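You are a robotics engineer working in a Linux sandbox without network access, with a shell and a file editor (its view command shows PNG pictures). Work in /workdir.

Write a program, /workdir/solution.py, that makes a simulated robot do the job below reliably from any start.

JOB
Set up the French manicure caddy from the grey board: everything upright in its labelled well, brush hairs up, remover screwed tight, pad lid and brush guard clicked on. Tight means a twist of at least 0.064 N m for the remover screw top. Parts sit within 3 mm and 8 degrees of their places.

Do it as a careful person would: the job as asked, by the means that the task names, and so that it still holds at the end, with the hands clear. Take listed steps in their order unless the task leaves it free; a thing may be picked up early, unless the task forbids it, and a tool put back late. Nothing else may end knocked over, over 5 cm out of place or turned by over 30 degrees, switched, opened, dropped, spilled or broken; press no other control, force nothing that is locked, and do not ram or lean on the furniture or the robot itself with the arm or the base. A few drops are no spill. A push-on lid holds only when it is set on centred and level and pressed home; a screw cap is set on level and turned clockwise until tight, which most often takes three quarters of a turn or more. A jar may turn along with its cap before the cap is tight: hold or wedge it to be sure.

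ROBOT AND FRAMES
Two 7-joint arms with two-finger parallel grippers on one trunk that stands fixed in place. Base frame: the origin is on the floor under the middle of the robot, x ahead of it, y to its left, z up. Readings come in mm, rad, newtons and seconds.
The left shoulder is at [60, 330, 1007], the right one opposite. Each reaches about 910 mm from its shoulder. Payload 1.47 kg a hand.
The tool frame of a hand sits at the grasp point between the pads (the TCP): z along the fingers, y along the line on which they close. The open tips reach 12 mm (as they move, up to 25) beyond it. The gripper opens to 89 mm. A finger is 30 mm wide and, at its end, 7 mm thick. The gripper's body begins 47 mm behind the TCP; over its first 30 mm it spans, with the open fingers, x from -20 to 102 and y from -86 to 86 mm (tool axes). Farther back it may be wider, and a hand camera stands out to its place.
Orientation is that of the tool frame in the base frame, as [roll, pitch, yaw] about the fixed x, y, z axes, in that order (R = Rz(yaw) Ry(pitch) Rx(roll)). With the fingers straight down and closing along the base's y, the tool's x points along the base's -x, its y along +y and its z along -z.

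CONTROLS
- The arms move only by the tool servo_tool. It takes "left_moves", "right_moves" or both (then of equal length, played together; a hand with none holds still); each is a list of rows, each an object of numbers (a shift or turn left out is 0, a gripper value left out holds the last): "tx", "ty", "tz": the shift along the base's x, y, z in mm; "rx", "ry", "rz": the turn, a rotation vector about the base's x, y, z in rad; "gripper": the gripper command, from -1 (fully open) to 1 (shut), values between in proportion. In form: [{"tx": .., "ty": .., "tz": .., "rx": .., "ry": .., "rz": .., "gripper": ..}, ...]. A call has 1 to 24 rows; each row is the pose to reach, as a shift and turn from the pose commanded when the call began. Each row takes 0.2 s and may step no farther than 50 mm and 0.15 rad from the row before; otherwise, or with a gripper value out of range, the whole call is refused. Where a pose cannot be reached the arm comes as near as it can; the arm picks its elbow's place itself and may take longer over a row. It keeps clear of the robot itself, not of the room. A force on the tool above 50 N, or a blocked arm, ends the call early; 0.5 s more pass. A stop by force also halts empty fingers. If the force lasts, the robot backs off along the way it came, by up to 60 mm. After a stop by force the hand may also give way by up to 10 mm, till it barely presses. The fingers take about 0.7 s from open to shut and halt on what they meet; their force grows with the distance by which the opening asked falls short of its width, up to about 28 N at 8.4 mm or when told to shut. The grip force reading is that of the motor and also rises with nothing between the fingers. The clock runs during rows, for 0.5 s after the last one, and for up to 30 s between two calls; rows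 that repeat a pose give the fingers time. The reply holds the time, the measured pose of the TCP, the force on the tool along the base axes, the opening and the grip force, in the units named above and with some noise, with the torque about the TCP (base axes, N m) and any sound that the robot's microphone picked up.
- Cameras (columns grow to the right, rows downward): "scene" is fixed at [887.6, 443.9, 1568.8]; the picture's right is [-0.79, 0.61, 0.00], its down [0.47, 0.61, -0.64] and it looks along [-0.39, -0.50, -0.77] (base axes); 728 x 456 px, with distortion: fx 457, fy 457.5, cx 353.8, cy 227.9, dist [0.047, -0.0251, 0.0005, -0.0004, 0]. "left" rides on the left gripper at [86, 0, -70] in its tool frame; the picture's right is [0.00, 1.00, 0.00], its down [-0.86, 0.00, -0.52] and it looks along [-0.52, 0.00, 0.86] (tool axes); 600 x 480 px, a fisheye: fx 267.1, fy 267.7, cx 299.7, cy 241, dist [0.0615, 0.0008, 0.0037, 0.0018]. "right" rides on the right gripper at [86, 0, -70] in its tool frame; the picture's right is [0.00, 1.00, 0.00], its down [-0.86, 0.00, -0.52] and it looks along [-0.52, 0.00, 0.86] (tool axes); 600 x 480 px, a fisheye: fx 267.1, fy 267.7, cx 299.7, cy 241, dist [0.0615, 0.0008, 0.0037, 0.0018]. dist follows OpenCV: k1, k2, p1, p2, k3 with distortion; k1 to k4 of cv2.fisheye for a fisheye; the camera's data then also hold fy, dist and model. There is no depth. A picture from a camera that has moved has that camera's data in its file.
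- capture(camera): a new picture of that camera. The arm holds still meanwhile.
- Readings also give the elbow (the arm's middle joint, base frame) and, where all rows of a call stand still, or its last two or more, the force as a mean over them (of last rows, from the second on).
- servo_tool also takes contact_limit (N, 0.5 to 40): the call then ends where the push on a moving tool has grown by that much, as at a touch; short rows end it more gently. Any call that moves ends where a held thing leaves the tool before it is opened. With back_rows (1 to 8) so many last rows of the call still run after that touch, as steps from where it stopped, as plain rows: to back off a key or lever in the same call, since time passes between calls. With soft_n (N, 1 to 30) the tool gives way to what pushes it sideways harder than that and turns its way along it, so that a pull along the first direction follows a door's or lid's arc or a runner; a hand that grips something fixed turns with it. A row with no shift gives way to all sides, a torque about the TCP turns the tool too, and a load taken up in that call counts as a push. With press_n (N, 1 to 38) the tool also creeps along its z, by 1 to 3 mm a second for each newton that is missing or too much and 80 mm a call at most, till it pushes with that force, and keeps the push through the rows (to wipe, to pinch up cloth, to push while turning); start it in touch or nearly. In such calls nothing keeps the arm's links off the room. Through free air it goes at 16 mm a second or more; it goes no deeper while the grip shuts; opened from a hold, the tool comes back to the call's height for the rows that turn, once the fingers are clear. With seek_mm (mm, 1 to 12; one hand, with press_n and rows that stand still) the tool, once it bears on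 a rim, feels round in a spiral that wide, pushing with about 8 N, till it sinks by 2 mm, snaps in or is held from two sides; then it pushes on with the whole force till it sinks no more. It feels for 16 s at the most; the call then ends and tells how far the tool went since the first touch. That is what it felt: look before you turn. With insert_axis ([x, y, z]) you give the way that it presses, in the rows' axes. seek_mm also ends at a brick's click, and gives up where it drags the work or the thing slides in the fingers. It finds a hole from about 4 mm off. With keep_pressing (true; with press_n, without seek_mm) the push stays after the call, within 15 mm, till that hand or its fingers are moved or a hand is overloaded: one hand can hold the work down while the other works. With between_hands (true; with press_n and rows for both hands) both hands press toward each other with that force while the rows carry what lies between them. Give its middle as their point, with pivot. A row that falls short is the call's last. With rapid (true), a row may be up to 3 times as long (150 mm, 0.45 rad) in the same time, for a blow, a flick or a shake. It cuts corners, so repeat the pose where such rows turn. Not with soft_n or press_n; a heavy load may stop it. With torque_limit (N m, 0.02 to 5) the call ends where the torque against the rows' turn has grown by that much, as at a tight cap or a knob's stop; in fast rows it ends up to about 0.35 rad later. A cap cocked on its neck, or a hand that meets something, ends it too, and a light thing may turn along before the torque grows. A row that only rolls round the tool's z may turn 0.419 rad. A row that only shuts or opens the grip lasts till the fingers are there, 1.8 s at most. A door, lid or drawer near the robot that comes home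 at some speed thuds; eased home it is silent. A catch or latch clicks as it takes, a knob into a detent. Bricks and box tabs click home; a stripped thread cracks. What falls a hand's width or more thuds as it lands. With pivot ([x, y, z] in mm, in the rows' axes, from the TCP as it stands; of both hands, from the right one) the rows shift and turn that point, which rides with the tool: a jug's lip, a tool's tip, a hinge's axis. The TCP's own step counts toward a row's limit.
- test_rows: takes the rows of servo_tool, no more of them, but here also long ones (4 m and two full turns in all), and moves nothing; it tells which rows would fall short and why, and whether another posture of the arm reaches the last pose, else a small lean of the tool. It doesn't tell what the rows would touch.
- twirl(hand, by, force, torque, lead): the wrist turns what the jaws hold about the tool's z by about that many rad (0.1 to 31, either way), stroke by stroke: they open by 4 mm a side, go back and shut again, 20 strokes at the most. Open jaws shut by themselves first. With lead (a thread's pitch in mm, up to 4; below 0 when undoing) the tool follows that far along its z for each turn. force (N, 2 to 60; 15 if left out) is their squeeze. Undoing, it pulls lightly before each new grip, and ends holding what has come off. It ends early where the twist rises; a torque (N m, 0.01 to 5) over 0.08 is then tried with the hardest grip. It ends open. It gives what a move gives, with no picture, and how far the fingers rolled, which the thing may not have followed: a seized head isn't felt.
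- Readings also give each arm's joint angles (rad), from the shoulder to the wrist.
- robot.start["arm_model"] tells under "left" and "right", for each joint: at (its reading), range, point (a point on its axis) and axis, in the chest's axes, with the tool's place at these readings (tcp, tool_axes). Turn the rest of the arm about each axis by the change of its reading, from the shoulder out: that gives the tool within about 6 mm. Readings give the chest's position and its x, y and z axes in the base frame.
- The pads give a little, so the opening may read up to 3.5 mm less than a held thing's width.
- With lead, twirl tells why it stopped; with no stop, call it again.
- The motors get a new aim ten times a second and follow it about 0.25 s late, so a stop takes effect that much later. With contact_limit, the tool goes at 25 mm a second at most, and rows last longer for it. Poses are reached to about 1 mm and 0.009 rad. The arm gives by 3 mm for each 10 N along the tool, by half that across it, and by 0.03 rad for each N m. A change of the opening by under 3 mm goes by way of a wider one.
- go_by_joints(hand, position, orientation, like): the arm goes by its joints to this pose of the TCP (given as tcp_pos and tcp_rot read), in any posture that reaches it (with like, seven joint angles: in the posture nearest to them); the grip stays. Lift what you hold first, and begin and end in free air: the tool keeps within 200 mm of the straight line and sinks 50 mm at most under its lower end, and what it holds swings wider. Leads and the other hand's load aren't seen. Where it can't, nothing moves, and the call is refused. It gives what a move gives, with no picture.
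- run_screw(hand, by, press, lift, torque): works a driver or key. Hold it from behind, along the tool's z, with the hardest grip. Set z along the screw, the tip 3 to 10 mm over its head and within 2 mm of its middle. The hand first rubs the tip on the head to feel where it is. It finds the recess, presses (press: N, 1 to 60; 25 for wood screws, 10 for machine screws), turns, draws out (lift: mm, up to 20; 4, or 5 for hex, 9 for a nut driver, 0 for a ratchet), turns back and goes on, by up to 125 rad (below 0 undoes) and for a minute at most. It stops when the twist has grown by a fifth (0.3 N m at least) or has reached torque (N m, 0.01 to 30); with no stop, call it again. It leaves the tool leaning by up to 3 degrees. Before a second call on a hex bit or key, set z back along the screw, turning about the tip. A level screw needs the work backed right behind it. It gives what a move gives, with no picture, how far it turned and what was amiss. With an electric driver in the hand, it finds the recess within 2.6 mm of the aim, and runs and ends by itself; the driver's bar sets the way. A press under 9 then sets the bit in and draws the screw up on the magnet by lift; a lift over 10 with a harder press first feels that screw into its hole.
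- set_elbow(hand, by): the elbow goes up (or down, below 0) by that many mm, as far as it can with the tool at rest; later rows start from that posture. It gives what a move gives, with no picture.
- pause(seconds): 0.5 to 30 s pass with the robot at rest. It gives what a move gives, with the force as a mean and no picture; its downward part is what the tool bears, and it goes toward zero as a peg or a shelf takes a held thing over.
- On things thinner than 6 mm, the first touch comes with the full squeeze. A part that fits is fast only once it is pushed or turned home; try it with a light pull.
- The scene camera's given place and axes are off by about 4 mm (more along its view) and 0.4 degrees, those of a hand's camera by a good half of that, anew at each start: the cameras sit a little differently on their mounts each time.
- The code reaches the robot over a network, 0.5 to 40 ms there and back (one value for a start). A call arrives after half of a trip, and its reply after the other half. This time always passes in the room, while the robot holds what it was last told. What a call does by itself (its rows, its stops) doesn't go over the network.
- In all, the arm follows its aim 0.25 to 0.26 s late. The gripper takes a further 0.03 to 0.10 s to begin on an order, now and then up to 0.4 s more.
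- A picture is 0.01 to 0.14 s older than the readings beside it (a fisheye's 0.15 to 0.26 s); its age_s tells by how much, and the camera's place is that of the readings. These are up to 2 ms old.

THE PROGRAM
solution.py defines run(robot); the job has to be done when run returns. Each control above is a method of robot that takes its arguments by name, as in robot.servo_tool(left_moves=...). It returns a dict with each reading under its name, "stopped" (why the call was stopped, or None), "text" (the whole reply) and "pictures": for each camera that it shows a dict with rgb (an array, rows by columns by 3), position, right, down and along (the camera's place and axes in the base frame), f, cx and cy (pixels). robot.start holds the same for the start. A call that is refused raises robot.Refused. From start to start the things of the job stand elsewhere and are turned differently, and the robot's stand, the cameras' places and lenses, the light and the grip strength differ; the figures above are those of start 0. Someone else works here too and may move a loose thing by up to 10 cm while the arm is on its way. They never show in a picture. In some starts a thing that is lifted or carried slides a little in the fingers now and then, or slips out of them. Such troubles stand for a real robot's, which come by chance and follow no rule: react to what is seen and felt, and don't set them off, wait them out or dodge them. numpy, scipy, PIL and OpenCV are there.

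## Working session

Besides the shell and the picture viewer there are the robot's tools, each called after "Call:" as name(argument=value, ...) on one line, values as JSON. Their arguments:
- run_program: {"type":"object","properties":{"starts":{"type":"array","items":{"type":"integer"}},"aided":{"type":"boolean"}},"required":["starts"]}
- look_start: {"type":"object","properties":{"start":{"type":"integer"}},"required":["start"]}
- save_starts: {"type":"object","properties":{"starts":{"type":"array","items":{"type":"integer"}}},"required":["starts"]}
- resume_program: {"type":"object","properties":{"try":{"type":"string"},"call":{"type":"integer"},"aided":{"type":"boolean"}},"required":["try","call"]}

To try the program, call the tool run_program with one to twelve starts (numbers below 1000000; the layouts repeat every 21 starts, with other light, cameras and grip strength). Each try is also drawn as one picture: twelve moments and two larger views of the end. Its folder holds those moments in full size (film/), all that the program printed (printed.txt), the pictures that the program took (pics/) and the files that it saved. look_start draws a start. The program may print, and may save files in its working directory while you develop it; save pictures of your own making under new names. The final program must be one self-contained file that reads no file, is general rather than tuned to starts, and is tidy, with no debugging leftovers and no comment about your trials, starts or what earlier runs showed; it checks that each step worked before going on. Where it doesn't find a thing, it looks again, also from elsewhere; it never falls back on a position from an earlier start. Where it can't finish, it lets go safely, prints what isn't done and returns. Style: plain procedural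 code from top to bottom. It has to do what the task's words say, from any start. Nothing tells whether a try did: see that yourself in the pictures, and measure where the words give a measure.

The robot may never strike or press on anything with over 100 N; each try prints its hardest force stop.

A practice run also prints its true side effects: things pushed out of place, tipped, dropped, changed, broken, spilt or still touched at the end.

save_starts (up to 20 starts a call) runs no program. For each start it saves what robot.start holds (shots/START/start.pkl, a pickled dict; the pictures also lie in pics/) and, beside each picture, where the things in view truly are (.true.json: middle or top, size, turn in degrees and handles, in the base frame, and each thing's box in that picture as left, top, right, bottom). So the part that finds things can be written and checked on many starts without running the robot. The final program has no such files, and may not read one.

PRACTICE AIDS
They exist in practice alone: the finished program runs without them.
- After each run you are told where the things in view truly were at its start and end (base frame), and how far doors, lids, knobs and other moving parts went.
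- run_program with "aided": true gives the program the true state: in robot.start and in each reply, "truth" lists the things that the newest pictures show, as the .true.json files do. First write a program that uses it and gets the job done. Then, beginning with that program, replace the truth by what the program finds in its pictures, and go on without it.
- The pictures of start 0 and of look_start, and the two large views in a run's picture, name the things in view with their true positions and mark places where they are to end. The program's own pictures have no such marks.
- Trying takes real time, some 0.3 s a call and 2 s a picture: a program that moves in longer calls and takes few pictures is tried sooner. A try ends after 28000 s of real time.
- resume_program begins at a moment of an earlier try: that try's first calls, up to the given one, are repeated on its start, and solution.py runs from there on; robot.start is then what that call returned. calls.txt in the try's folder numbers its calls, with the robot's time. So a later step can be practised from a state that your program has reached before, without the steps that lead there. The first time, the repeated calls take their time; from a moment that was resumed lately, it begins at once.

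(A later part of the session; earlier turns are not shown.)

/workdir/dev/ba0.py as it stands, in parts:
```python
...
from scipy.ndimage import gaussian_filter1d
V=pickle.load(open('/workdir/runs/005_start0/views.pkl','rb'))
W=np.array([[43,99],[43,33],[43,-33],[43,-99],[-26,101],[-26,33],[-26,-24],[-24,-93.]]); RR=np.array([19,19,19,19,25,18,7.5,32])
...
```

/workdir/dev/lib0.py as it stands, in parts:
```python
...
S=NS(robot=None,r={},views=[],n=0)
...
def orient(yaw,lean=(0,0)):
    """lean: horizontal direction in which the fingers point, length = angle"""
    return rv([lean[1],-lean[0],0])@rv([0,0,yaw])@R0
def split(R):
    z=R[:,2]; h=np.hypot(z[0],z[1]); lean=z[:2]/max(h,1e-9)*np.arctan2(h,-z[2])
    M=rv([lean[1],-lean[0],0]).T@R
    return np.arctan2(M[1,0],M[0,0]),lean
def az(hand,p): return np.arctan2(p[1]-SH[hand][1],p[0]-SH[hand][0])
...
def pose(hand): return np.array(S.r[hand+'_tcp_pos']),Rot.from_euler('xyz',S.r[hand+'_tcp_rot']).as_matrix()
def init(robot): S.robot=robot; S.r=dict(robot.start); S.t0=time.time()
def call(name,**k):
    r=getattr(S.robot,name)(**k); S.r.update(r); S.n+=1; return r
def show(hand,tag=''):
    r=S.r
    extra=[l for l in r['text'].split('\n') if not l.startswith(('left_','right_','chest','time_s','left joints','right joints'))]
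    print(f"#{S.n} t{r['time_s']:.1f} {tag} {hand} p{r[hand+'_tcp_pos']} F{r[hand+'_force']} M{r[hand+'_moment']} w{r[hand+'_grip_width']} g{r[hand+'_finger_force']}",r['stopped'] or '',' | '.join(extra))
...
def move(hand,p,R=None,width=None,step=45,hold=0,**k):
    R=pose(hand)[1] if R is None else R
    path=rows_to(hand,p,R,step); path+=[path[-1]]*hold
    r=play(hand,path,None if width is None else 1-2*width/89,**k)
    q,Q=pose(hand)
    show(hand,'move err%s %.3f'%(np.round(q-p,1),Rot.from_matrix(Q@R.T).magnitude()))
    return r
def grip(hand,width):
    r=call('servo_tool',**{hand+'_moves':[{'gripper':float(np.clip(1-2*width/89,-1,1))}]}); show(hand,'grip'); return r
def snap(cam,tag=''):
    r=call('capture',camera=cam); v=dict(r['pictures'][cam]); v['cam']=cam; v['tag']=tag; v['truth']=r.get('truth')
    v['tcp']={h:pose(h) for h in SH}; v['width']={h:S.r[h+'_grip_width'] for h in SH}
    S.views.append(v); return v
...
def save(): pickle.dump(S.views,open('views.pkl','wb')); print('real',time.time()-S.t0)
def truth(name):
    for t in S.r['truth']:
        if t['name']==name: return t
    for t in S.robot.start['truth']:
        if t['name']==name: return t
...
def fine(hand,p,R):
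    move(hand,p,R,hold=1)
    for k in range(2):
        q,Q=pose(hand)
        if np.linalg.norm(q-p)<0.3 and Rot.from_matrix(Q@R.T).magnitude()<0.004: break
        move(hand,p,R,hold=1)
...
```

Call:
resume_program(try="runs/006_start3", call=266, aided=true)

```text
start 3: the program ran to its end; ended at 597 s after 110 calls; force stops 0; side effects: none; picture: runs/007_start3/film.png
truly, at the start (base frame, mm): new white polish middle [451.0, 339.0, 794.0], turned 16.0 degrees; new top coat middle [401.0, -6.0, 800.0], turned -105.0 degrees; new base coat middle [365.0, -149.0, 794.0], turned 87.0 degrees; new pink polish middle [540.0, 136.0, 800.0], turned -174.0 degrees; new remover middle [395.0, -296.0, 815.0], turned 56.0 degrees; dip cup middle [387.0, -76.0, 779.0], turned -126.0 degrees; pad tub middle [551.0, -249.0, 792.0], turned 84.0 degrees; filbert brush middle [420.0, 145.0, 781.0], turned 2.0 degrees; remover screw top middle [421.0, -171.0, 775.0], turned 113.0 degrees; pad tub lid middle [582.0, -337.0, 778.0], turned -175.0 degrees; brush guard middle [388.0, 95.0, 789.0], turned -99.0 degrees; caddy block middle [547.0, -50.0, 781.0], turned -90.0 degrees; grey work board middle [500.0, -50.0, 771.0], turned -90.0 degrees; practice nail with the black peg middle [695.0, 131.0, 784.0], turned -85.0 degrees; practice nail with the gold peg middle [695.0, 87.0, 784.0], turned -85.0 degrees; practice nail with the white peg middle [695.0, 175.0, 784.0], turned -90.0 degrees
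truly, at the end (base frame, mm): new white polish middle [589.0, -83.0, 814.0], turned -3.0 degrees; new top coat middle [589.0, -149.0, 814.0], turned -126.0 degrees; new base coat middle [591.0, 49.0, 814.0], turned 36.0 degrees; new pink polish middle [590.0, -16.0, 814.0], turned 175.0 degrees; new remover middle [521.0, 50.0, 829.0], turned 77.0 degrees; dip cup middle [521.0, -16.0, 800.0], turned -144.0 degrees; pad tub middle [524.0, -142.0, 806.0], turned 93.0 degrees; filbert brush middle [521.0, -75.0, 848.0], turned -4.0 degrees; remover screw top middle [415.0, -260.0, 775.0], turned 108.0 degrees; pad tub lid middle [524.0, -142.0, 836.0], turned -175.0 degrees; brush guard middle [469.0, 250.0, 789.0], turned -102.0 degrees; grey work board middle [500.0, -50.0, 771.0], turned -90.0 degrees; caddy block middle [547.0, -50.0, 781.0], turned -90.0 degrees; practice nail with the gold peg middle [695.0, 87.0, 784.0], turned -85.0 degrees; practice nail with the black peg middle [695.0, 131.0, 784.0], turned -85.0 degrees; practice nail with the white peg middle [695.0, 175.0, 784.0], turned -90.0 degrees
truly, parts that move: sanding bit turns from 0 (shut) to 360 (open) degrees: -0 at the start, -0 to -0 on the way, -0 at the end; electric nail file switch turns from -12 (shut) to 12 (open) degrees: -12 at the start, -12 to -12 on the way, -12 at the end; clean-up brush bristles turns from -65 (shut) to 65 (open) degrees: 0 at the start, 0 to 0 on the way, 0 at the end
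 0.0, 0.0] w26.0 g0.0  
#89 t564.3 grip left p[419.4, 137.2, 799.1] F[1.1, 0.5, -0.1] M[0.01, 0.01, -0.02] w7.3 g28.4  
#90 t565.7 move err[ 0.8 -1.1  0.5] 0.003 left p[420.8, 135.8, 960.5] F[0.5, -0.1, -1.3] M[0.0, 0.02, 0.02] w7.3 g28.4  
#93 t571.0 move err[-0.4  0.9 -0.6] 0.005 left p[419.6, 100.9, 989.4] F[0.4, -0.3, 1.0] M[0.03, 0.03, -0.03] w7.3 g27.4  
#94 t572.5 move err[-1.1 -0.5  0.2] 0.005 left p[502.8, -71.7, 990.8] F[0.3, -0.7, 0.9] M[0.01, 0.02, -0.03] w7.3 g27.9  
#95 t573.9 move err[ 0.3 -0.2 -0.2] 0.009 left p[504.2, -71.4, 890.4] F[0.0, -0.3, -0.3] M[0.01, 0.05, -0.03] w7.3 g27.4  
#96 t574.8 move err[0.3 0.1 0.2] 0.007 left p[504.2, -71.1, 890.8] F[-0.1, 0.4, -1.3] M[-0.03, -0.03, 0.02] w7.3 g27.8  
#97 t575.7 move err[0.3 0.3 0. ] 0.007 left p[504.2, -70.9, 890.6] F[-0.1, 0.1, -0.1] M[-0.03, 0.01, 0.0] w7.3 g28.1  
#100 t582.0 move err[-0.3 -0.2  0. ] 0.004 right p[519.7, -196.1, 854.5] F[-0.2, 0.0, 0.3] M[-0.02, -0.03, -0.02] w88.8 g0.0  
#102 t585.4 move err[ 0.3  0.1 11.1] 0.006 left p[504.2, -71.1, 856.7] F[0.5, 0.0, 1.2] M[0.0, 0.03, -0.04] w7.3 g27.8 stopped in row 14 (left hand): the force on the tool changed by as much as was asked; the commanded pose now lies on the row's line, as far along as the tool got stopped in row 14 (left hand): the force on the tool changed by as much as was asked; the commanded pose now lies on the row's line, as far along as the tool got
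depth 23.888510772084032
#104 t586.4 grip left p[504.2, -71.1, 856.7] F[0.0, -0.1, 0.9] M[0.03, 0.0, -0.01] w30.1 g0.0  
#105 t587.5 move err[0.2 0.4 0. ] 0.002 left p[453.0, -59.2, 885.5] F[-0.4, -0.1, -0.1] M[0.0, -0.03, -0.03] w30.1 g0.0  
#109 t593.4 move err[-0.6 -0.3 -0.1] 0.003 right p[329.4, -420.3, 999.9] F[0.7, 0.4, -0.2] M[0.03, 0.01, 0.0] w88.8 g0.0  
#110 t596.7 move err[ 0.1 -0.5  0.7] 0.003 left p[380.1, 99.5, 980.7] F[0.3, -0.6, -0.4] M[0.0, 0.01, 0.02] w30.1 g0.1  
{'name': 'filbert brush', 'centre': [521.0, -75.0, 848.0], 'size': [10.0, 10.0, 153.0], 'yaw': -4.0, 'tilt': 0, 'foot_top_z': [772.0, 925.0]} {'name': 'remover screw top', 'centre': [415.0, -260.0, 775.0], 'size': [26.0, 26.0, 18.0], 'yaw': 108.0, 'tilt': 0, 'foot_top_z': [766.0, 784.0]} {'name': 'pad tub lid', 'centre': [524.0, -142.0, 836.0], 'size': [58.0, 58.0, 24.0], 'yaw': -175.0, 'tilt': 0, 'foot_top_z': [824.0, 848.0]} {'name': 'brush guard', 'centre': [469.0, 250.0, 789.0], 'size': [12.0, 12.0, 46.0], 'yaw': -102.0, 'tilt': 0, 'foot_top_z': [766.0, 812.0]}
real 245.9528102874756
```

```bash
cd /workdir; grep '^#' runs/007_start3/printed.txt | cut -c1-190 | sed -n '1,62p' | cut -c1-170 | grep -v 'move err.*w\(88\|2[0-9]\|3[0-9]\|4[0-9]\).* g0\.'; cat > dev/showv.py <<'E'
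import sys,pickle,cv2,numpy as np
V=pickle.load(open(sys.argv[1]+'/views.pkl','rb')); pat=sys.argv[2].split(','); cols=int(sys.argv[3]); sc=float(sys.argv[4])
ims=[]
for i,v in enumerate(V):
    if any(p in v['tag'] or p==str(i) for p in pat):
        im=v['rgb'][...,::-1].copy()
        if len(sys.argv)>5: im=im[40:400,100:500]
        im=cv2.resize(im,None,fx=sc,fy=sc,interpolation=cv2.INTER_CUBIC if sc>1 else cv2.INTER_AREA); cv2.putText(im,f"{i} {v['cam'][0]} {v['tag']}",(2,14),0,0.5,(0,255,255)); ims.append(im)
H=max(i.shape[0] for i in ims);W=max(i.shape[1] for i in ims)
ims=[np.pad(i,((0,H-i.shape[0]),(0,W-i.shape[1]),(0,0))) for i in ims]
while len(ims)%cols: ims.append(ims[0]*0)
cv2.imwrite('/workdir/pics/a.png',np.vstack([np.hstack(ims[k:k+cols]) for k in range(0,len(ims),cols)]))
E
python3 dev/showv.py runs/007_start3 'cap over,lid on,brush' 4 1 c
```

```text
#6 t455.7 grip right p[420.5, -171.3, 796.0] F[-0.2, 0.2, 0.5] M[-0.01, -0.01, -0.01] w0.0 g22.9  
#7 t457.8 move err[ 0.2 -1.   0.2] 0.003 right p[421.2, -172.0, 960.2] F[0.8, -0.3, -0.9] M[0.01, -0.04, 0.01] w0.0 g23.0  
#9 t463.6 move err[ 0.3  0.5 -0.9] 0.004 right p[521.3, 50.0, 957.1] F[-0.3, -0.6, -0.3] M[-0.02, 0.01, 0.02] w0.0 g22.9  
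#10 t464.7 move err[ 0.  -0.4 -0.3] 0.005 right p[521.0, 49.1, 915.7] F[-0.4, 0.5, 0.4] M[0.0, -0.03, -0.01] w0.0 g22.9  
#11 t465.6 move err[ 0.4 -0.4  0.1] 0.003 right p[521.4, 49.1, 916.1] F[0.0, -0.2, -1.1] M[0.04, -0.02, -0.01] w0.0 g22.8  
#12 t466.6 move err[-0.2  0.5  0.1] 0.003 right p[520.8, 50.0, 916.1] F[0.0, -0.5, 0.6] M[-0.01, 0.02, 0.02] w0.0 g23.6  
#14 t468.8 move err[-0.1  0.6 19.3] 0.004 right p[520.9, 50.1, 902.3] F[0.6, 0.6, 1.4] M[0.02, 0.0, 0.03] w0.0 g22.7 stopped in row 8 (right hand): the force on the tool 
#16 t470.1 turn 2.59 right p[521.1, 51.0, 902.1] F[-1.9, -2.3, 10.7] M[-0.06, 0.09, 0.0] w0.0 g21.6  
#17 t471.5 turn 2.29 right p[521.2, 50.6, 902.0] F[-0.9, -1.7, 11.8] M[-0.05, 0.03, 0.03] w0.0 g22.1  
#18 t472.8 turn 1.99 right p[521.2, 51.0, 902.0] F[-2.0, -0.9, 11.7] M[-0.06, 0.08, 0.06] w0.0 g21.8  
#19 t474.1 turn 1.69 right p[521.3, 50.9, 902.0] F[-1.0, -0.7, 8.7] M[-0.01, 0.01, 0.03] w0.0 g22.5  
#20 t475.5 turn 1.39 right p[522.3, 50.6, 902.2] F[-0.3, -2.6, 10.1] M[-0.07, 0.02, 0.05] w0.0 g22.4  
#21 t476.8 turn 1.09 right p[521.9, 50.5, 902.2] F[-1.2, -1.2, 11.8] M[-0.04, 0.01, 0.06] w0.0 g22.3  
#22 t478.1 turn 0.79 right p[522.2, 50.5, 902.2] F[-1.2, -1.4, 10.1] M[-0.09, 0.07, 0.05] w0.0 g21.9  
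#23 t479.5 turn 0.49 right p[522.4, 50.5, 902.2] F[-0.2, -2.2, 10.1] M[-0.07, 0.05, 0.03] w0.0 g22.3  
#24 t480.8 turn 0.19 right p[521.9, 50.3, 902.2] F[-1.1, -0.3, 9.9] M[-0.04, 0.09, 0.04] w0.0 g21.9  
#25 t482.1 turn -0.11 right p[522.2, 50.6, 902.2] F[0.4, 0.8, 9.2] M[0.01, 0.04, -0.06] w0.0 g21.5  
#26 t483.5 turn -0.41 right p[522.4, 50.4, 902.2] F[0.7, -0.9, 9.9] M[-0.03, 0.0, 0.08] w0.0 g22.5  
#27 t484.8 turn -0.72 right p[522.5, 50.3, 902.2] F[0.0, -1.1, 11.4] M[-0.01, 0.03, 0.06] w0.0 g21.9  
#28 t486.1 turn -1.01 right p[523.2, 50.4, 902.2] F[0.2, -0.7, 10.2] M[-0.05, 0.0, 0.04] w0.0 g22.1  
#29 t487.4 turn -1.32 right p[523.5, 50.2, 902.3] F[2.2, -0.4, 10.2] M[-0.08, -0.04, 0.04] w0.0 g21.6  
#30 t488.8 turn -1.62 right p[523.8, 49.6, 902.2] F[1.7, -1.3, 9.7] M[-0.07, 0.03, 0.03] w0.0 g22.7  
#31 t490.1 turn -1.92 right p[523.8, 49.3, 902.3] F[2.3, -1.8, 9.6] M[-0.14, -0.01, 0.02] w0.0 g21.5  
#33 t491.7 grip right p[523.5, 49.3, 902.3] F[0.5, 0.6, -0.1] M[0.01, 0.02, 0.0] w40.1 g0.0  
#41 t502.6 grip right p[581.3, -338.5, 805.8] F[0.1, 0.2, 0.9] M[0.05, 0.02, 0.0] w15.6 g27.6  
#42 t504.0 move err[ 0.5 -0.8  0.9] 0.004 right p[582.5, -338.8, 960.9] F[-0.6, -0.7, -0.6] M[-0.02, -0.04, 0.01] w15.6 g27.5  
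#43 t505.6 move err[ 0.5  1.  -1.7] 0.004 right p[523.5, -142.0, 920.3] F[0.5, 0.2, -0.1] M[-0.01, -0.01, -0.02] w15.6 g28.2  
#44 t506.5 move err[-1.4 -0.2 -0.1] 0.005 right p[521.6, -143.2, 879.9] F[-0.5, 0.2, -0.2] M[-0.03, 0.0, -0.04] w15.6 g27.3  
#45 t507.4 move err[1.1 0.2 0.7] 0.005 right p[524.1, -142.8, 880.7] F[0.1, 0.4, -0.7] M[0.01, -0.02, 0.01] w15.6 g28.0  
#46 t508.4 move err[-0.4 -0.5  0.3] 0.005 right p[522.6, -143.5, 880.3] F[0.7, -1.0, -0.6] M[-0.03, 0.02, -0.01] w15.6 g28.3  
#48 t510.5 move err[ 0.6 -0.1 18.2] 0.006 right p[523.6, -143.1, 865.2] F[-0.2, 0.0, 0.9] M[0.03, 0.01, 0.0] w15.6 g27.8 stopped in row 8 (right hand): the force on the t
#50 t511.7 push right p[523.4, -143.4, 864.9] F[-0.7, -0.3, 3.4] M[0.08, 0.02, 0.02] w15.6 g28.0  
#51 t512.8 push right p[523.6, -143.4, 864.8] F[-0.8, -0.8, 5.3] M[0.08, -0.01, 0.0] w15.6 g28.1  
#52 t513.9 push right p[523.8, -143.4, 864.8] F[-0.5, 0.4, 6.6] M[0.06, 0.05, -0.01] w15.6 g28.1  
#53 t515.1 push right p[524.3, -143.1, 864.8] F[-2.4, -1.5, 9.8] M[0.04, 0.09, 0.02] w15.6 g27.8  
#54 t516.2 push right p[524.3, -142.8, 864.6] F[-1.3, -0.8, 10.7] M[0.01, 0.07, -0.03] w15.6 g28.0  
#55 t517.3 push right p[524.2, -143.1, 863.6] F[-5.5, -2.2, 13.6] M[0.01, 0.14, -0.03] w15.6 g28.0  heard: snap
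#56 t518.5 push right p[523.9, -142.9, 863.5] F[-3.6, -0.9, 15.2] M[-0.03, 0.13, 0.01] w15.6 g28.1  
#57 t519.6 push right p[523.9, -142.8, 863.5] F[-4.6, -1.3, 17.0] M[-0.04, 0.08, -0.02] w15.6 g27.7  
#58 t520.7 push right p[524.1, -142.6, 863.4] F[-5.8, -1.7, 20.4] M[-0.04, 0.14, -0.02] w15.6 g27.6  
#59 t521.9 push right p[524.4, -142.3, 862.6] F[-5.8, -1.3, 19.9] M[-0.08, 0.14, -0.03] w15.6 g27.7  
#60 t523.0 push right p[524.8, -142.3, 861.3] F[-6.8, -2.1, 21.3] M[-0.11, 0.15, -0.02] w15.6 g28.0  
#61 t524.1 push right p[524.9, -142.2, 861.3] F[-7.7, -3.7, 23.5] M[-0.11, 0.19, 0.01] w15.6 g28.4  
#62 t525.5 grip right p[525.3, -141.9, 861.0] F[0.0, -0.1, -0.1] M[0.0, -0.02, -0.01] w33.4 g0.0  
```

View /workdir/pics/a.png

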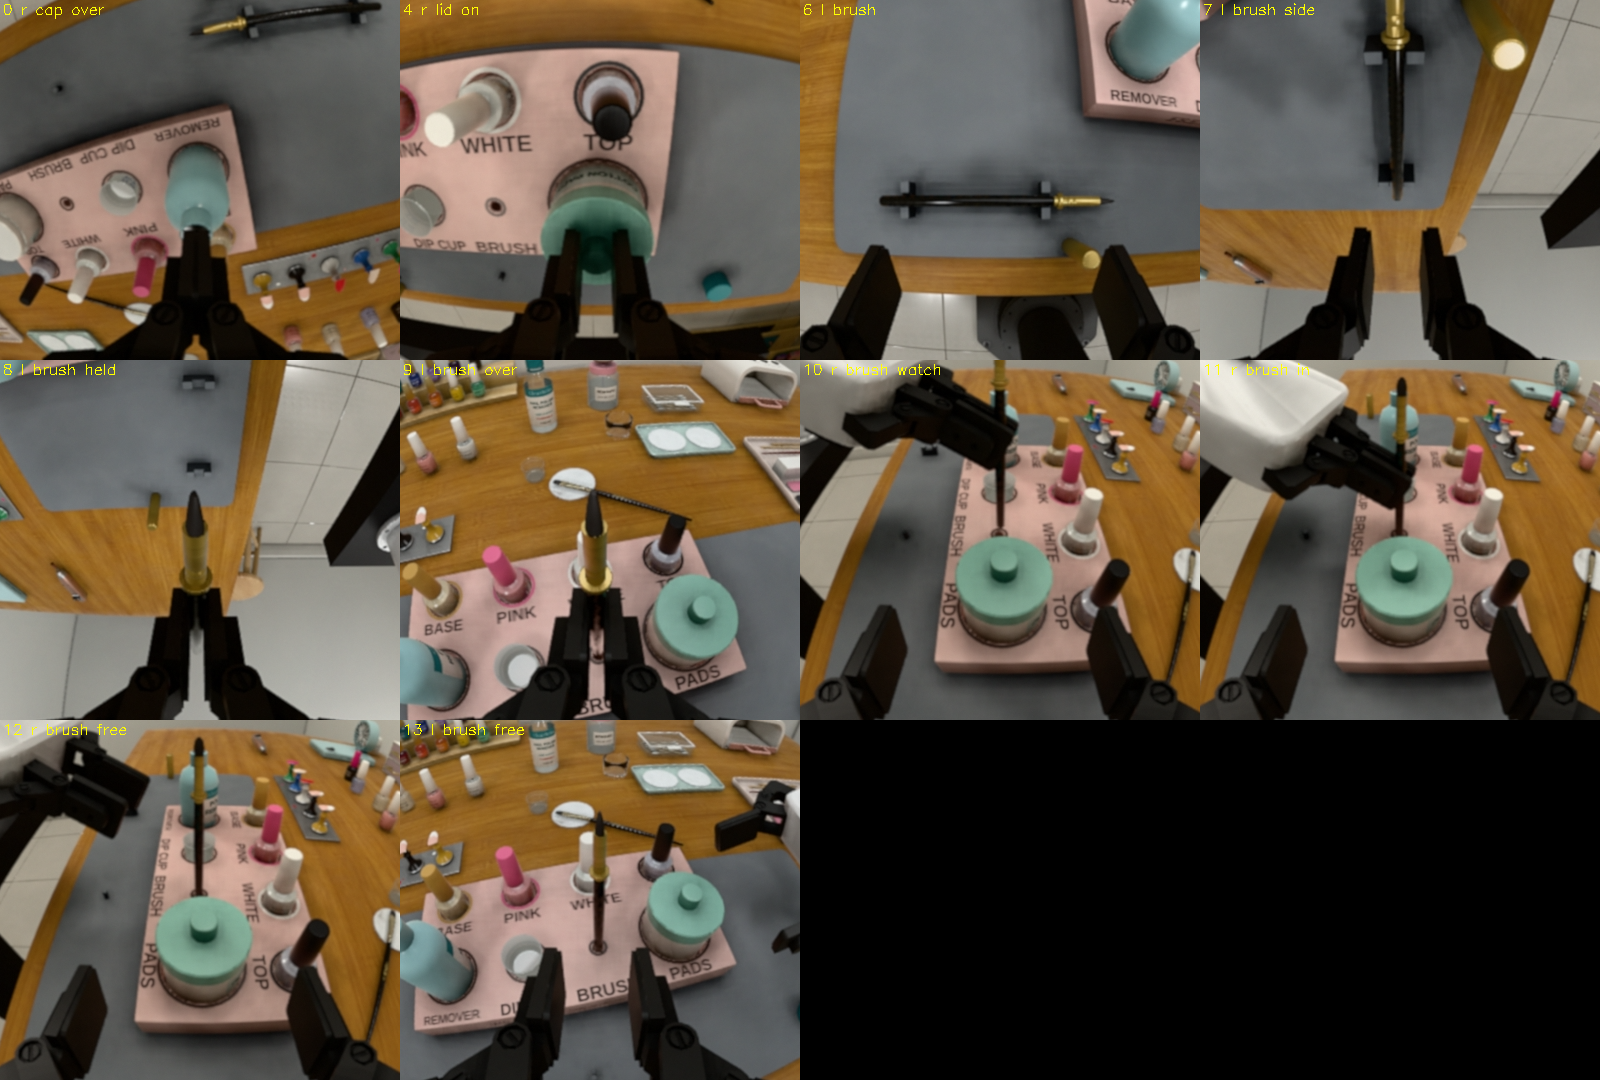

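```bash
cd /workdir; tail -2 runs/007_start3/calls.txt; cat > solution.py <<'E'
import sys; sys.path.insert(0,'/workdir/dev')
from lib0 import *
HOME={'left':([330,420,1000],orient(0.3)),'right':([330,-420,1000],orient(-0.3))}
def pick(hand,p,R,w):
    move(hand,[p[0],p[1],980],R,width=min(89,w+18)); move(hand,p+[0,0,30],R)
    fine(hand,p,R); grip(hand,0); move(hand,[p[0],p[1],1000],R)
def run(robot):
    init(robot)
    move('left',*HOME['left'])
    hand='right'
    p=np.array([415,-260,766+5+25.]); pick(hand,p,orient(0),26)
    q=np.array([521,50,878+30.]); R=orient(az(hand,q)+2.2)
    move(hand,q+[0,0,90],R); fine(hand,q+[0,0,8],R); snap(hand,'cap over')
    move(hand,q-[0,0,25],R,step=3,contact_limit=5); snap(hand,'cap on')
    for k in range(28):
        call('servo_tool',right_moves=[{'rz':-0.15},{'rz':-0.3},{'rz':-0.3},{'rz':-0.3}],press_n=10,torque_limit=0.15); show(hand,'turn %.2f'%split(pose(hand)[1])[0])
        if S.r['stopped'] or S.r['right_moment'][2]>0.14: break
        if k==9:
            snap(hand,'cap mid'); print(truth('remover screw top'),truth('new remover'))
            grip(hand,38); move(hand,pose(hand)[0],R); grip(hand,0)
    print(S.r['text'])
    call('pause',seconds=1); print(S.r['text'])
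    snap(hand,'cap turned');  print(truth('remover screw top'),truth('new remover'))
    grip(hand,40); move(hand,[*pose(hand)[0][:2],1020]); snap(hand,'cap done'); move(hand,[400,0,1030],orient(0)); move(hand,*HOME[hand],width=89)
    hand='left'
    gp=np.array([469,250,766+24+25.]); pick(hand,gp,orient(0),12)
    q=np.array([521,-75,925+49.]); R=orient(-0.5)
    move(hand,q+[0,0,40],R); fine(hand,q+[0,0,6],R); snap(hand,'guard over')
    Rv=orient(1.57,(0,1.3)); cam=np.array([521,-215,950.])
    move('right',cam-Rv@CAM-[0,60,-50],Rv); move('right',cam-Rv@CAM,Rv,hold=2); snap('right','guard watch'); print(truth('filbert brush'))
    move(hand,q-[0,0,50],R,step=3,contact_limit=3); print('depth',q[2]-pose(hand)[0][2]); snap('right','guard touch')
    for f in (3,6,9,12,15):
        call('servo_tool',left_moves=[{}]*5,press_n=f); show(hand,'press')
        if 'heard' in S.r['text']: break
    print(S.r['text'])
    snap('right','guard pressed'); snap('left','guard pressed')
    grip(hand,28); move(hand,pose(hand)[0]+[0,0,60]); snap('right','guard free'); snap('left','guard free')
    print(truth('filbert brush'),truth('brush guard'))
    save()
E
```

```text
375 593.4 s servo_tool
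376 596.7 s servo_tool
```

Call:
resume_program(try="runs/007_start3", call=376, aided=true)

```text
start 3: the program ran to its end; ended at 725 s after 88 calls; force stops 0; side effects: none; picture: runs/008_start3/film.png
truly, at the start (base frame, mm): new white polish middle [451.0, 339.0, 794.0], turned 16.0 degrees; new top coat middle [401.0, -6.0, 800.0], turned -105.0 degrees; new base coat middle [365.0, -149.0, 794.0], turned 87.0 degrees; new pink polish middle [540.0, 136.0, 800.0], turned -174.0 degrees; new remover middle [395.0, -296.0, 815.0], turned 56.0 degrees; dip cup middle [387.0, -76.0, 779.0], turned -126.0 degrees; pad tub middle [551.0, -249.0, 792.0], turned 84.0 degrees; filbert brush middle [420.0, 145.0, 781.0], turned 2.0 degrees; remover screw top middle [421.0, -171.0, 775.0], turned 113.0 degrees; pad tub lid middle [582.0, -337.0, 778.0], turned -175.0 degrees; brush guard middle [388.0, 95.0, 789.0], turned -99.0 degrees; caddy block middle [547.0, -50.0, 781.0], turned -90.0 degrees; grey work board middle [500.0, -50.0, 771.0], turned -90.0 degrees; practice nail with the black peg middle [695.0, 131.0, 784.0], turned -85.0 degrees; practice nail with the gold peg middle [695.0, 87.0, 784.0], turned -85.0 degrees; practice nail with the white peg middle [695.0, 175.0, 784.0], turned -90.0 degrees
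truly, at the end (base frame, mm): new white polish middle [590.0, -83.0, 814.0], turned -3.0 degrees; new top coat middle [589.0, -149.0, 814.0], turned -126.0 degrees; new base coat middle [591.0, 50.0, 814.0], turned 36.0 degrees; new pink polish middle [590.0, -16.0, 814.0], turned 175.0 degrees; new remover middle [522.0, 51.0, 829.0], turned 71.0 degrees; dip cup middle [522.0, -16.0, 800.0], turned -144.0 degrees; pad tub middle [524.0, -142.0, 806.0], turned 93.0 degrees; filbert brush middle [522.0, -75.0, 848.0], turned -3.0 degrees; remover screw top middle [522.0, 51.0, 875.0], turned 151.0 degrees; pad tub lid middle [524.0, -142.0, 836.0], turned -175.0 degrees; brush guard middle [471.0, 117.0, 772.0], turned 23.0 degrees; caddy block middle [547.0, -50.0, 781.0], turned -90.0 degrees; grey work board middle [500.0, -50.0, 771.0], turned -90.0 degrees; clean-up brush middle [692.0, -144.0, 764.0], turned 58.0 degrees; cotton pad middle [738.0, -89.0, 761.0], its own corners [[717.0, -68.0, 761.0], [717.0, -109.0, 761.0], [758.0, -109.0, 761.0], [758.0, -68.0, 761.0]], 100% lying open; clean-up brush bristles middle [739.0, -70.0, 766.0], turned to 0.0 degrees (shut -65.0, open 65.0)
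truly, parts that move: electric nail file switch turns from -12 (shut) to 12 (open) degrees: -12 at the start, -12 to -12 on the way, -12 at the end; clean-up brush bristles turns from -65 (shut) to 65 (open) degrees: 0 at the start, 0 to 0 on the way, 0 at the end
M[-0.01, 0.0, 0.01] w88.9 g0.0  
{'name': 'filbert brush', 'centre': [521.0, -75.0, 848.0], 'size': [10.0, 10.0, 153.0], 'yaw': -4.0, 'tilt': 0, 'foot_top_z': [772.0, 925.0]}
#76 t714.5 move err[ 0.8  0.1 25.2] 0.007 left p[521.8, -74.9, 949.2] F[0.0, 0.2, 1.1] M[-0.01, 0.02, 0.04] w0.0 g22.0 stopped in row 13 (left hand): the force on the tool changed by as much as was asked; the commanded pose now lies on the row's line, as far along as the tool got stopped in row 13 (left hand): the force on the tool changed by as much as was asked; the commanded pose now lies on the row's line, as far along as the tool got
depth 24.799999999999955
#78 t716.0 press left p[521.3, -75.0, 949.0] F[1.0, -0.1, 3.5] M[-0.03, -0.01, 0.01] w0.0 g22.2  
#79 t717.6 press left p[521.6, -75.9, 948.9] F[0.1, 0.0, 5.8] M[0.01, 0.0, -0.03] w0.0 g22.0  
#80 t719.1 press left p[522.0, -76.7, 948.6] F[0.5, -1.3, 10.0] M[0.01, -0.02, -0.01] w0.0 g21.8  
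#81 t720.6 press left p[522.2, -76.6, 948.6] F[0.8, -0.7, 11.6] M[0.02, -0.03, 0.03] w0.0 g22.1  
#82 t722.2 press left p[522.7, -77.3, 948.6] F[-0.1, 0.2, 14.2] M[0.04, 0.0, 0.01] w0.0 g22.0  
time_s: 722.2
left_tcp_pos: [522.7, -77.3, 948.6]
left_tcp_rot: [-3.138, -0.014, -0.499]
left_force: [-0.1, 0.2, 14.2]
left_mean force: [0.16, -0.21, 14.02]
left_moment: [0.04, 0.0, 0.01]
left_grip_width: 0.0
left_finger_force: 22.0
left_joint angles: [0.112, 0.688, 0.895, 1.379, -0.545, 1.316, 0.527]
left_elbow: [265.0, 265.5, 1210.5]
right_tcp_pos: [520.8, -170.7, 849.2]
right_tcp_rot: [-3.129, -1.3, 1.558]
right_force: [0.5, -0.1, 0.1]
right_mean force: [0.14, 0.02, 0.25]
right_moment: [0.01, 0.03, -0.01]
right_grip_width: 88.9
right_finger_force: 0.1
right_joint angles: [1.894, -1.164, -1.923, 2.208, 0.337, 0.707, -2.042]
right_elbow: [196.5, -577.5, 1107.4]
left joints allow a turn about the tool's z of: [3.84, -2.793]
chest position: [-0.0, -0.1, 1007.0]
chest axes: [[1.0, 0.0, 0.0003], [0.0, 1.0, 0.0], [-0.0003, 0.0, 1.0]]
#85 t723.8 grip left p[523.0, -77.1, 948.0] F[-0.2, 0.6, 0.7] M[0.03, -0.02, -0.03] w27.7 g0.1  
#86 t724.7 move err[ -1.1   1.9 -10.6] 0.009 left p[521.9, -75.2, 997.4] F[-0.1, -0.9, 0.9] M[-0.05, 0.03, -0.01] w27.7 g0.1  
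{'name': 'filbert brush', 'centre': [522.0, -75.0, 848.0], 'size': [10.0, 10.0, 153.0], 'yaw': -3.0, 'tilt': 0, 'foot_top_z': [772.0, 925.0]} {'name': 'brush guard', 'centre': [471.0, 117.0, 772.0], 'size': [12.0, 12.0, 46.0], 'yaw': 23.0, 'tilt': 89, 'foot_top_z': [764.0, 780.0]}
real 292.5268964767456
```

```bash
cd /workdir; sed -n '5,200p' runs/008_start3/printed.txt | grep -e '^#' -e "^{" | cut -c1-230 | sed 's/move err\[[^]]*\] [0-9.]*//' | sed -n '1,68p' | cut -c1-200; python3 dev/showv.py runs/008_start3 'cap,guard' 4 1 c
```

```text
#5 t605.1  right p[415.5, -259.8, 795.7] F[0.6, -0.4, 0.5] M[0.0, -0.02, 0.01] w43.7 g0.1  
#6 t606.0  right p[414.5, -260.4, 796.5] F[-0.2, -0.3, -0.5] M[0.01, 0.02, 0.0] w43.7 g0.0  
#7 t607.1 grip right p[414.5, -260.4, 796.4] F[0.3, -1.1, 0.1] M[0.0, -0.04, -0.01] w25.5 g28.2  
#8 t608.7  right p[415.5, -259.6, 998.7] F[0.5, -0.3, 0.0] M[-0.03, 0.0, -0.03] w25.5 g28.0  
#10 t614.5  right p[521.2, 50.0, 999.9] F[0.5, 0.4, 0.0] M[-0.03, -0.01, 0.01] w25.5 g27.8  
#11 t615.6  right p[520.4, 49.2, 916.5] F[-0.3, -1.2, 0.9] M[-0.01, -0.02, 0.01] w25.5 g27.6  
#12 t616.6  right p[521.6, 50.7, 915.8] F[-0.5, 0.6, -0.2] M[0.02, 0.02, 0.06] w25.5 g27.8  
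#13 t617.5  right p[520.6, 49.5, 915.8] F[-0.3, 1.0, -0.6] M[0.01, 0.0, -0.02] w25.5 g27.6  
#15 t619.5  right p[521.2, 50.0, 899.6] F[0.5, 0.7, -0.5] M[0.0, -0.03, 0.0] w25.5 g27.4 stopped in row 7 (right hand): the force on the tool changed by as much as was asked; the commanded pose now li
#17 t620.9 turn 2.59 right p[521.6, 50.5, 899.4] F[-1.4, -1.4, 9.6] M[-0.12, 0.14, 0.0] w25.5 g27.9  
#18 t622.2 turn 2.29 right p[521.6, 50.4, 899.2] F[-1.8, -1.8, 9.6] M[-0.13, 0.17, -0.01] w25.5 g27.3  
#19 t623.5 turn 1.99 right p[521.8, 50.9, 899.2] F[-1.2, -1.8, 8.7] M[-0.07, 0.11, -0.02] w25.5 g28.1  
#20 t624.9 turn 1.69 right p[521.8, 51.0, 899.0] F[-1.8, -1.5, 10.9] M[-0.03, 0.09, 0.04] w25.5 g28.1  
#21 t626.2 turn 1.39 right p[521.8, 50.9, 898.8] F[-1.4, -0.1, 9.4] M[-0.01, 0.03, 0.01] w25.5 g27.7  
#22 t627.5 turn 1.09 right p[522.1, 50.9, 898.6] F[-1.6, -0.9, 10.2] M[-0.05, 0.06, -0.03] w25.5 g28.0  
#23 t628.9 turn 0.79 right p[522.0, 51.0, 898.4] F[-1.4, -0.2, 10.0] M[-0.03, 0.05, 0.01] w25.5 g27.7  
#24 t630.3 turn 0.49 right p[522.1, 51.1, 898.3] F[-1.1, -1.4, 10.7] M[-0.02, 0.02, -0.02] w25.5 g28.1  
#25 t631.6 turn 0.19 right p[522.1, 51.0, 898.2] F[-1.5, -1.7, 8.9] M[-0.08, -0.04, 0.02] w25.5 g28.3  
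#26 t633.0 turn -0.11 right p[521.8, 50.8, 897.8] F[-1.7, -0.1, 9.1] M[-0.13, 0.08, -0.01] w25.5 g27.9  
{'name': 'remover screw top', 'centre': [522.0, 51.0, 877.0], 'size': [26.0, 26.0, 18.0], 'yaw': 101.0, 'tilt': 0, 'foot_top_z': [868.0, 886.0]} {'name': 'new remover', 'centre': [522.0, 51.0, 829.0],
#28 t634.4 grip right p[521.5, 50.9, 897.8] F[-0.3, 0.3, -0.2] M[0.01, -0.01, 0.03] w38.5 g0.0  
#30 t640.2  right p[520.1, 50.3, 890.7] F[-0.2, -0.5, -0.5] M[0.0, 0.02, 0.02] w38.5 g0.1  
#31 t641.4 grip right p[520.4, 50.6, 890.8] F[-0.4, -0.1, -0.7] M[0.0, 0.04, -0.01] w25.7 g27.9  
#32 t642.7 turn 2.59 right p[521.0, 51.3, 890.3] F[-2.6, -1.9, 9.1] M[-0.11, 0.1, -0.02] w25.7 g28.5  
#33 t644.0 turn 2.29 right p[521.0, 51.6, 890.0] F[-1.2, -1.5, 8.9] M[-0.08, 0.1, 0.0] w25.7 g27.9  
#34 t645.4 turn 1.99 right p[521.2, 51.7, 889.8] F[-0.2, 0.1, 9.3] M[-0.05, 0.06, 0.03] w25.7 g28.1  
#35 t646.7 turn 1.69 right p[521.8, 51.9, 889.7] F[-1.0, -0.6, 10.5] M[-0.07, 0.1, -0.01] w25.7 g28.1  
#36 t648.0 turn 1.38 right p[522.2, 51.8, 889.5] F[-1.2, 0.0, 11.0] M[-0.04, 0.08, 0.02] w25.7 g27.6  
#37 t649.3 turn 1.09 right p[522.6, 51.6, 889.0] F[-1.5, -0.9, 9.5] M[-0.02, 0.12, 0.03] w25.7 g27.7  
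#38 t650.7 turn 0.79 right p[522.7, 51.6, 888.8] F[0.5, -1.8, 10.0] M[-0.03, 0.06, 0.01] w25.7 g27.9  
#39 t652.0 turn 0.48 right p[522.8, 51.2, 888.7] F[0.1, -0.4, 9.3] M[-0.03, 0.01, 0.01] w25.7 g27.8  
#40 t653.3 turn 0.19 right p[523.2, 51.2, 888.7] F[-0.7, -1.5, 10.2] M[-0.08, 0.04, 0.01] w25.7 g28.0  
#41 t654.7 turn -0.11 right p[523.2, 51.1, 888.6] F[-1.0, -1.0, 10.1] M[-0.05, 0.13, -0.01] w25.7 g27.5  
#42 t656.0 turn -0.41 right p[523.3, 50.8, 888.4] F[0.0, -1.7, 10.4] M[-0.08, 0.04, 0.03] w25.7 g27.9  
#43 t657.3 turn -0.71 right p[522.5, 50.3, 888.0] F[0.6, -2.2, 7.8] M[-0.03, 0.0, -0.03] w25.7 g27.7  
#44 t658.7 turn -1.01 right p[522.7, 50.4, 887.8] F[-1.5, -2.1, 10.2] M[-0.14, 0.13, 0.05] w25.7 g27.5  
#45 t660.0 turn -1.31 right p[522.3, 50.2, 887.7] F[0.0, -2.2, 9.1] M[-0.12, 0.11, 0.0] w25.7 g27.8  
#46 t661.3 turn -1.61 right p[522.0, 50.1, 887.6] F[-1.2, -2.0, 10.3] M[-0.07, 0.12, 0.03] w25.7 g28.3  
#47 t662.6 turn -1.91 right p[522.1, 50.4, 887.5] F[-1.9, -1.8, 9.8] M[-0.07, 0.02, -0.02] w25.7 g28.2  
#48 t664.0 turn -2.21 right p[521.8, 50.8, 887.4] F[-1.6, -2.3, 9.2] M[-0.08, 0.05, -0.01] w25.7 g27.4  
#49 t665.3 turn -2.51 right p[521.6, 50.8, 887.2] F[-2.5, -1.5, 9.5] M[-0.12, 0.06, 0.02] w25.7 g28.1  
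{'name': 'remover screw top', 'centre': [523.0, 51.0, 875.0], 'size': [26.0, 26.0, 18.0], 'yaw': 150.0, 'tilt': 0, 'foot_top_z': [866.0, 884.0]} {'name': 'new remover', 'centre': [522.0, 51.0, 829.0],
#52 t668.2 grip right p[521.5, 50.6, 887.2] F[-0.4, 0.1, 0.6] M[0.01, -0.02, -0.03] w39.6 g0.0  
#55 t679.6  right p[520.1, 50.4, 1013.1] F[-0.5, 1.2, -0.7] M[0.0, -0.01, -0.02] w39.6 g0.1  
#58 t686.7  right p[400.6, -0.3, 1029.6] F[0.0, -0.8, -0.5] M[0.02, 0.05, 0.01] w39.6 g0.1  
#59 t689.3  right p[329.7, -420.9, 1000.1] F[0.9, 1.8, 0.4] M[-0.01, -0.01, 0.01] w88.9 g0.1  
#60 t691.6  left p[467.6, 251.7, 979.9] F[-0.1, -0.8, 0.2] M[0.01, 0.02, 0.0] w30.2 g0.1  
#61 t692.7  left p[469.1, 248.2, 845.4] F[-0.9, -0.7, -1.0] M[0.0, 0.02, 0.0] w30.2 g0.1  
#62 t694.4  left p[470.4, 250.0, 813.8] F[1.2, 0.2, -0.1] M[0.01, 0.03, 0.01] w30.2 g0.0  
#63 t695.3  left p[468.9, 250.4, 815.7] F[-0.2, -0.1, 0.6] M[-0.01, -0.01, 0.02] w30.2 g0.1  
#64 t696.3  left p[468.6, 250.4, 815.5] F[0.8, 0.8, 0.1] M[-0.02, -0.03, -0.02] w30.2 g0.0  
#65 t697.2 grip left p[468.7, 250.4, 815.5] F[-0.2, 0.1, -0.2] M[-0.01, -0.01, 0.02] w11.5 g28.4  
#66 t698.8  left p[469.0, 249.1, 999.3] F[-0.6, -0.3, 0.8] M[0.0, -0.02, -0.01] w11.5 g27.8  
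#67 t700.8  left p[507.3, 0.9, 1007.5] F[-0.8, -1.8, -2.6] M[0.22, -0.09, -0.01] w0.0 g22.4 stopped in row 8 (left hand): the held thing left the tool; the commanded pose is now the measured one he
#68 t702.1  left p[521.8, -70.9, 982.8] F[0.1, -0.2, 1.5] M[-0.01, 0.03, -0.03] w0.0 g23.2  
#69 t703.0  left p[521.1, -74.3, 980.1] F[-0.1, 0.2, -1.0] M[-0.04, 0.0, -0.01] w0.0 g22.4  
#70 t703.9  left p[521.3, -74.7, 979.4] F[-0.3, 0.3, 0.2] M[0.0, 0.02, -0.05] w0.0 g22.0  
#73 t710.0  right p[521.1, -230.4, 898.2] F[0.6, -0.1, -0.5] M[-0.01, -0.01, -0.02] w88.9 g0.1  
#74 t711.4  right p[521.0, -170.4, 849.1] F[-0.7, 0.7, 0.0] M[-0.01, 0.0, 0.01] w88.9 g0.0  
{'name': 'filbert brush', 'centre': [521.0, -75.0, 848.0], 'size': [10.0, 10.0, 153.0], 'yaw': -4.0, 'tilt': 0, 'foot_top_z': [772.0, 925.0]}
#76 t714.5  left p[521.8, -74.9, 949.2] F[0.0, 0.2, 1.1] M[-0.01, 0.02, 0.04] w0.0 g22.0 stopped in row 13 (left hand): the force on the tool changed by as much as was asked; the commanded pose now li
#78 t716.0 press left p[521.3, -75.0, 949.0] F[1.0, -0.1, 3.5] M[-0.03, -0.01, 0.01] w0.0 g22.2  
#79 t717.6 press left p[521.6, -75.9, 948.9] F[0.1, 0.0, 5.8] M[0.01, 0.0, -0.03] w0.0 g22.0  
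#80 t719.1 press left p[522.0, -76.7, 948.6] F[0.5, -1.3, 10.0] M[0.01, -0.02, -0.01] w0.0 g21.8  
#81 t720.6 press left p[522.2, -76.6, 948.6] F[0.8, -0.7, 11.6] M[0.02, -0.03, 0.03] w0.0 g22.1  
#82 t722.2 press left p[522.7, -77.3, 948.6] F[-0.1, 0.2, 14.2] M[0.04, 0.0, 0.01] w0.0 g22.0  
#85 t723.8 grip left p[523.0, -77.1, 948.0] F[-0.2, 0.6, 0.7] M[0.03, -0.02, -0.03] w27.7 g0.1  
#86 t724.7  left p[521.9, -75.2, 997.4] F[-0.1, -0.9, 0.9] M[-0.05, 0.03, -0.01] w27.7 g0.1  
```

View /workdir/pics/a.png

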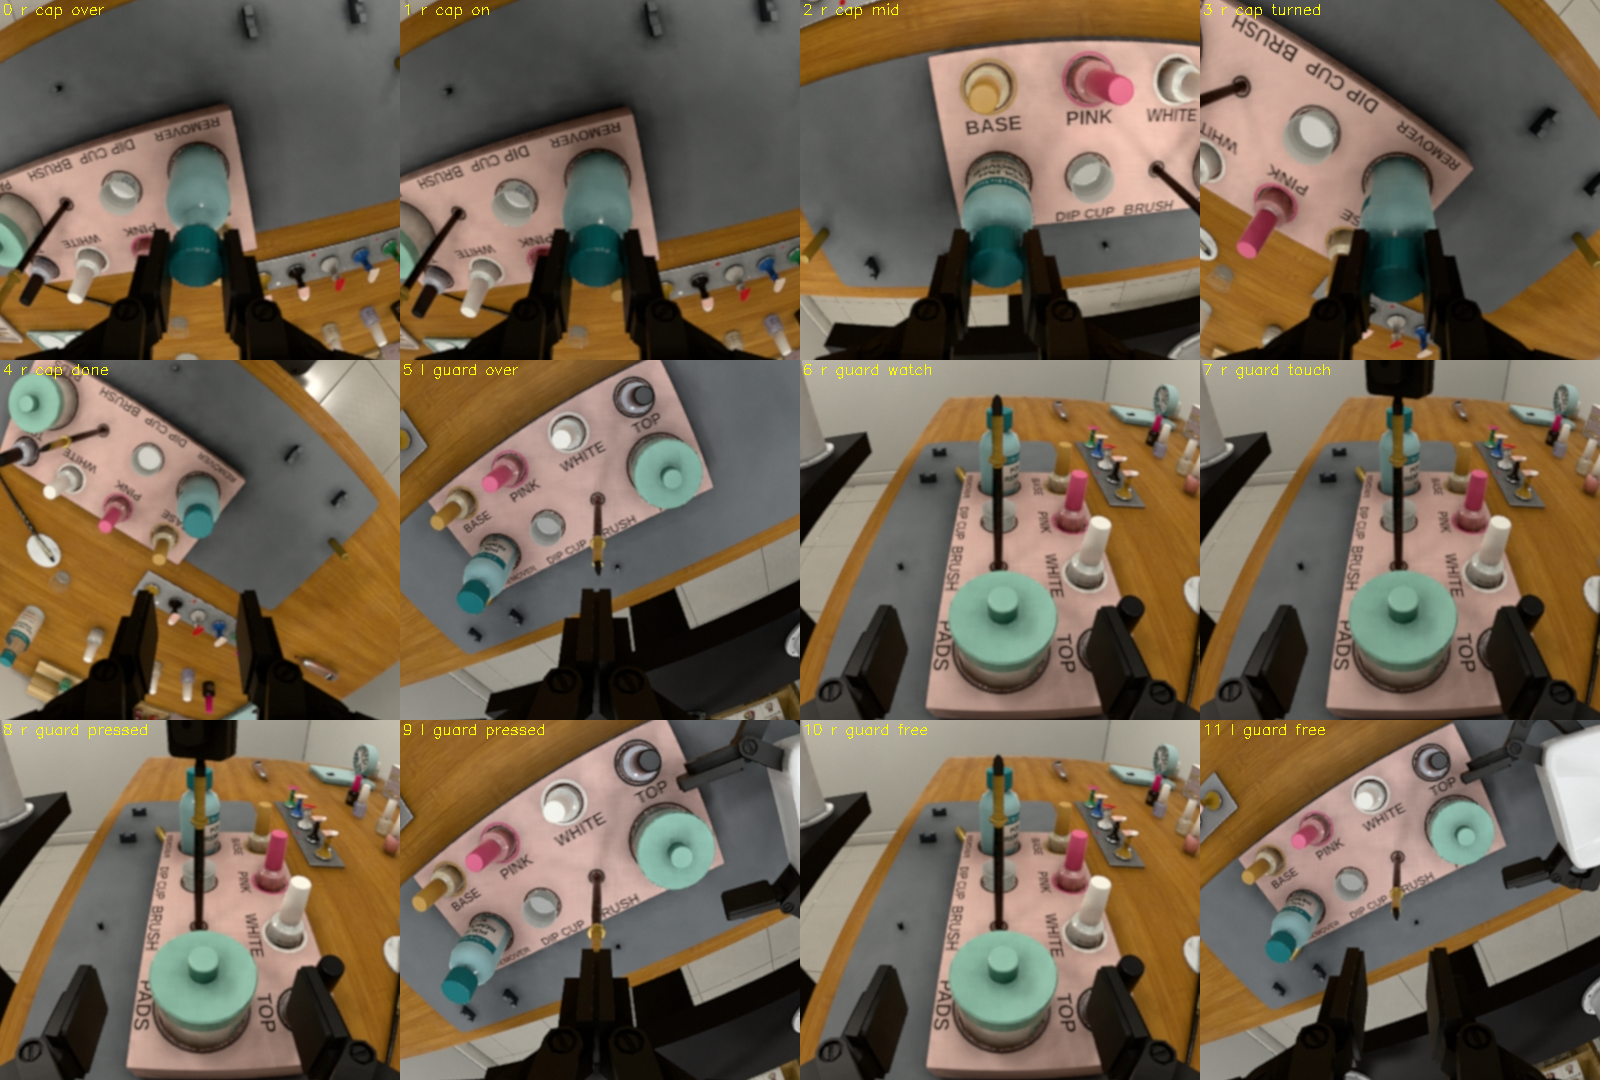

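```bash
cd /workdir; cat > solution.py <<'E'
import sys; sys.path.insert(0,'/workdir/dev')
from lib0 import *
HOME={'left':([330,420,1000],orient(0.3)),'right':([330,-420,1000],orient(-0.3))}
def pick(hand,p,R,w,z=1000):
    move(hand,[p[0],p[1],980],R,width=min(89,w+18)); move(hand,p+[0,0,30],R)
    fine(hand,p,R); grip(hand,0); move(hand,[p[0],p[1],z],R)
def st(hand):
    snap(hand,'cap'); a,b=truth('remover screw top'),truth('new remover'); print('    cap',a['centre'],a['yaw'],a['tilt'],'bottle',b['yaw'],'rel',(a['yaw']-b['yaw'])%360, [k for k in a if k not in b])
def mz(hand,n=5):
    m=[call('pause',seconds=0.5)[hand+'_moment'][2] for k in range(n)]; print('    Mz',m,round(np.mean(m),3),S.r[hand+'_mean force'])
def run(robot):
    init(robot)
    hand='right'
    call('servo_tool',right_moves=[{'tz':7}]*3); show(hand,'unload')
    grip(hand,38); R=orient(2.8); move(hand,pose(hand)[0]+[0,0,5],R); grip(hand,0)
    for k in range(17):
        call('servo_tool',right_moves=[{'rz':-0.15},{'rz':-0.3},{'rz':-0.3},{'rz':-0.3}],press_n=12,torque_limit=0.1); show(hand,'turn %.2f'%split(pose(hand)[1])[0])
        if S.r['stopped'] or S.r['right_moment'][2]>0.09: break
    mz(hand); st(hand)
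    for k in range(8):
        call('servo_tool',right_moves=[{'rz':-0.04},{'rz':-0.08},{'rz':-0.08},{'rz':-0.08}],press_n=16); show(hand,'turn %.2f'%split(pose(hand)[1])[0])
        mz(hand,4); st(hand)
    call('servo_tool',right_moves=[{'tz':10}]*3); show(hand,'unload')
    grip(hand,40); move(hand,[*pose(hand)[0][:2],1020]); st(hand); move(hand,[400,0,1030],orient(0)); move(hand,*HOME[hand],width=89)
    hand='left'
    gp=np.array([469,250,766+24+25.]); pick(hand,gp,orient(0),12,z=990)
    q=np.array([521.7,-75,925+49.]); R=orient(-0.5)
    move(hand,q+[0,0,15],R,step=30)
    if S.r['left_grip_width']<5: return save()
    fine(hand,q+[0,0,6],R); snap(hand,'guard over')
    Rv=orient(1.57,(0,1.3)); cam=np.array([521,-215,950.])
    move('right',cam-Rv@CAM-[0,60,-50],Rv); move('right',cam-Rv@CAM,Rv,hold=2); snap('right','guard watch'); print(truth('filbert brush'))
    move(hand,q-[0,0,50],R,step=3,contact_limit=3); print('depth',q[2]-pose(hand)[0][2]); snap('right','guard touch')
    for f in (3,6,9,12,15):
        call('servo_tool',left_moves=[{}]*5,press_n=f); show(hand,'press')
        if 'heard' in S.r['text']: break
    snap('right','guard pressed'); snap('left','guard pressed')
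    grip(hand,28); move(hand,pose(hand)[0]+[0,0,60]); snap('right','guard free'); snap('left','guard free')
    print(truth('filbert brush'),truth('brush guard'))
    save()
E
sed -n '424,429p' runs/008_start3/calls.txt
```

```text
424 664.0 s servo_tool
425 665.3 s servo_tool
426 666.9 s pause
427 666.9 s capture
428 668.2 s servo_tool
429 672.8 s servo_tool
```

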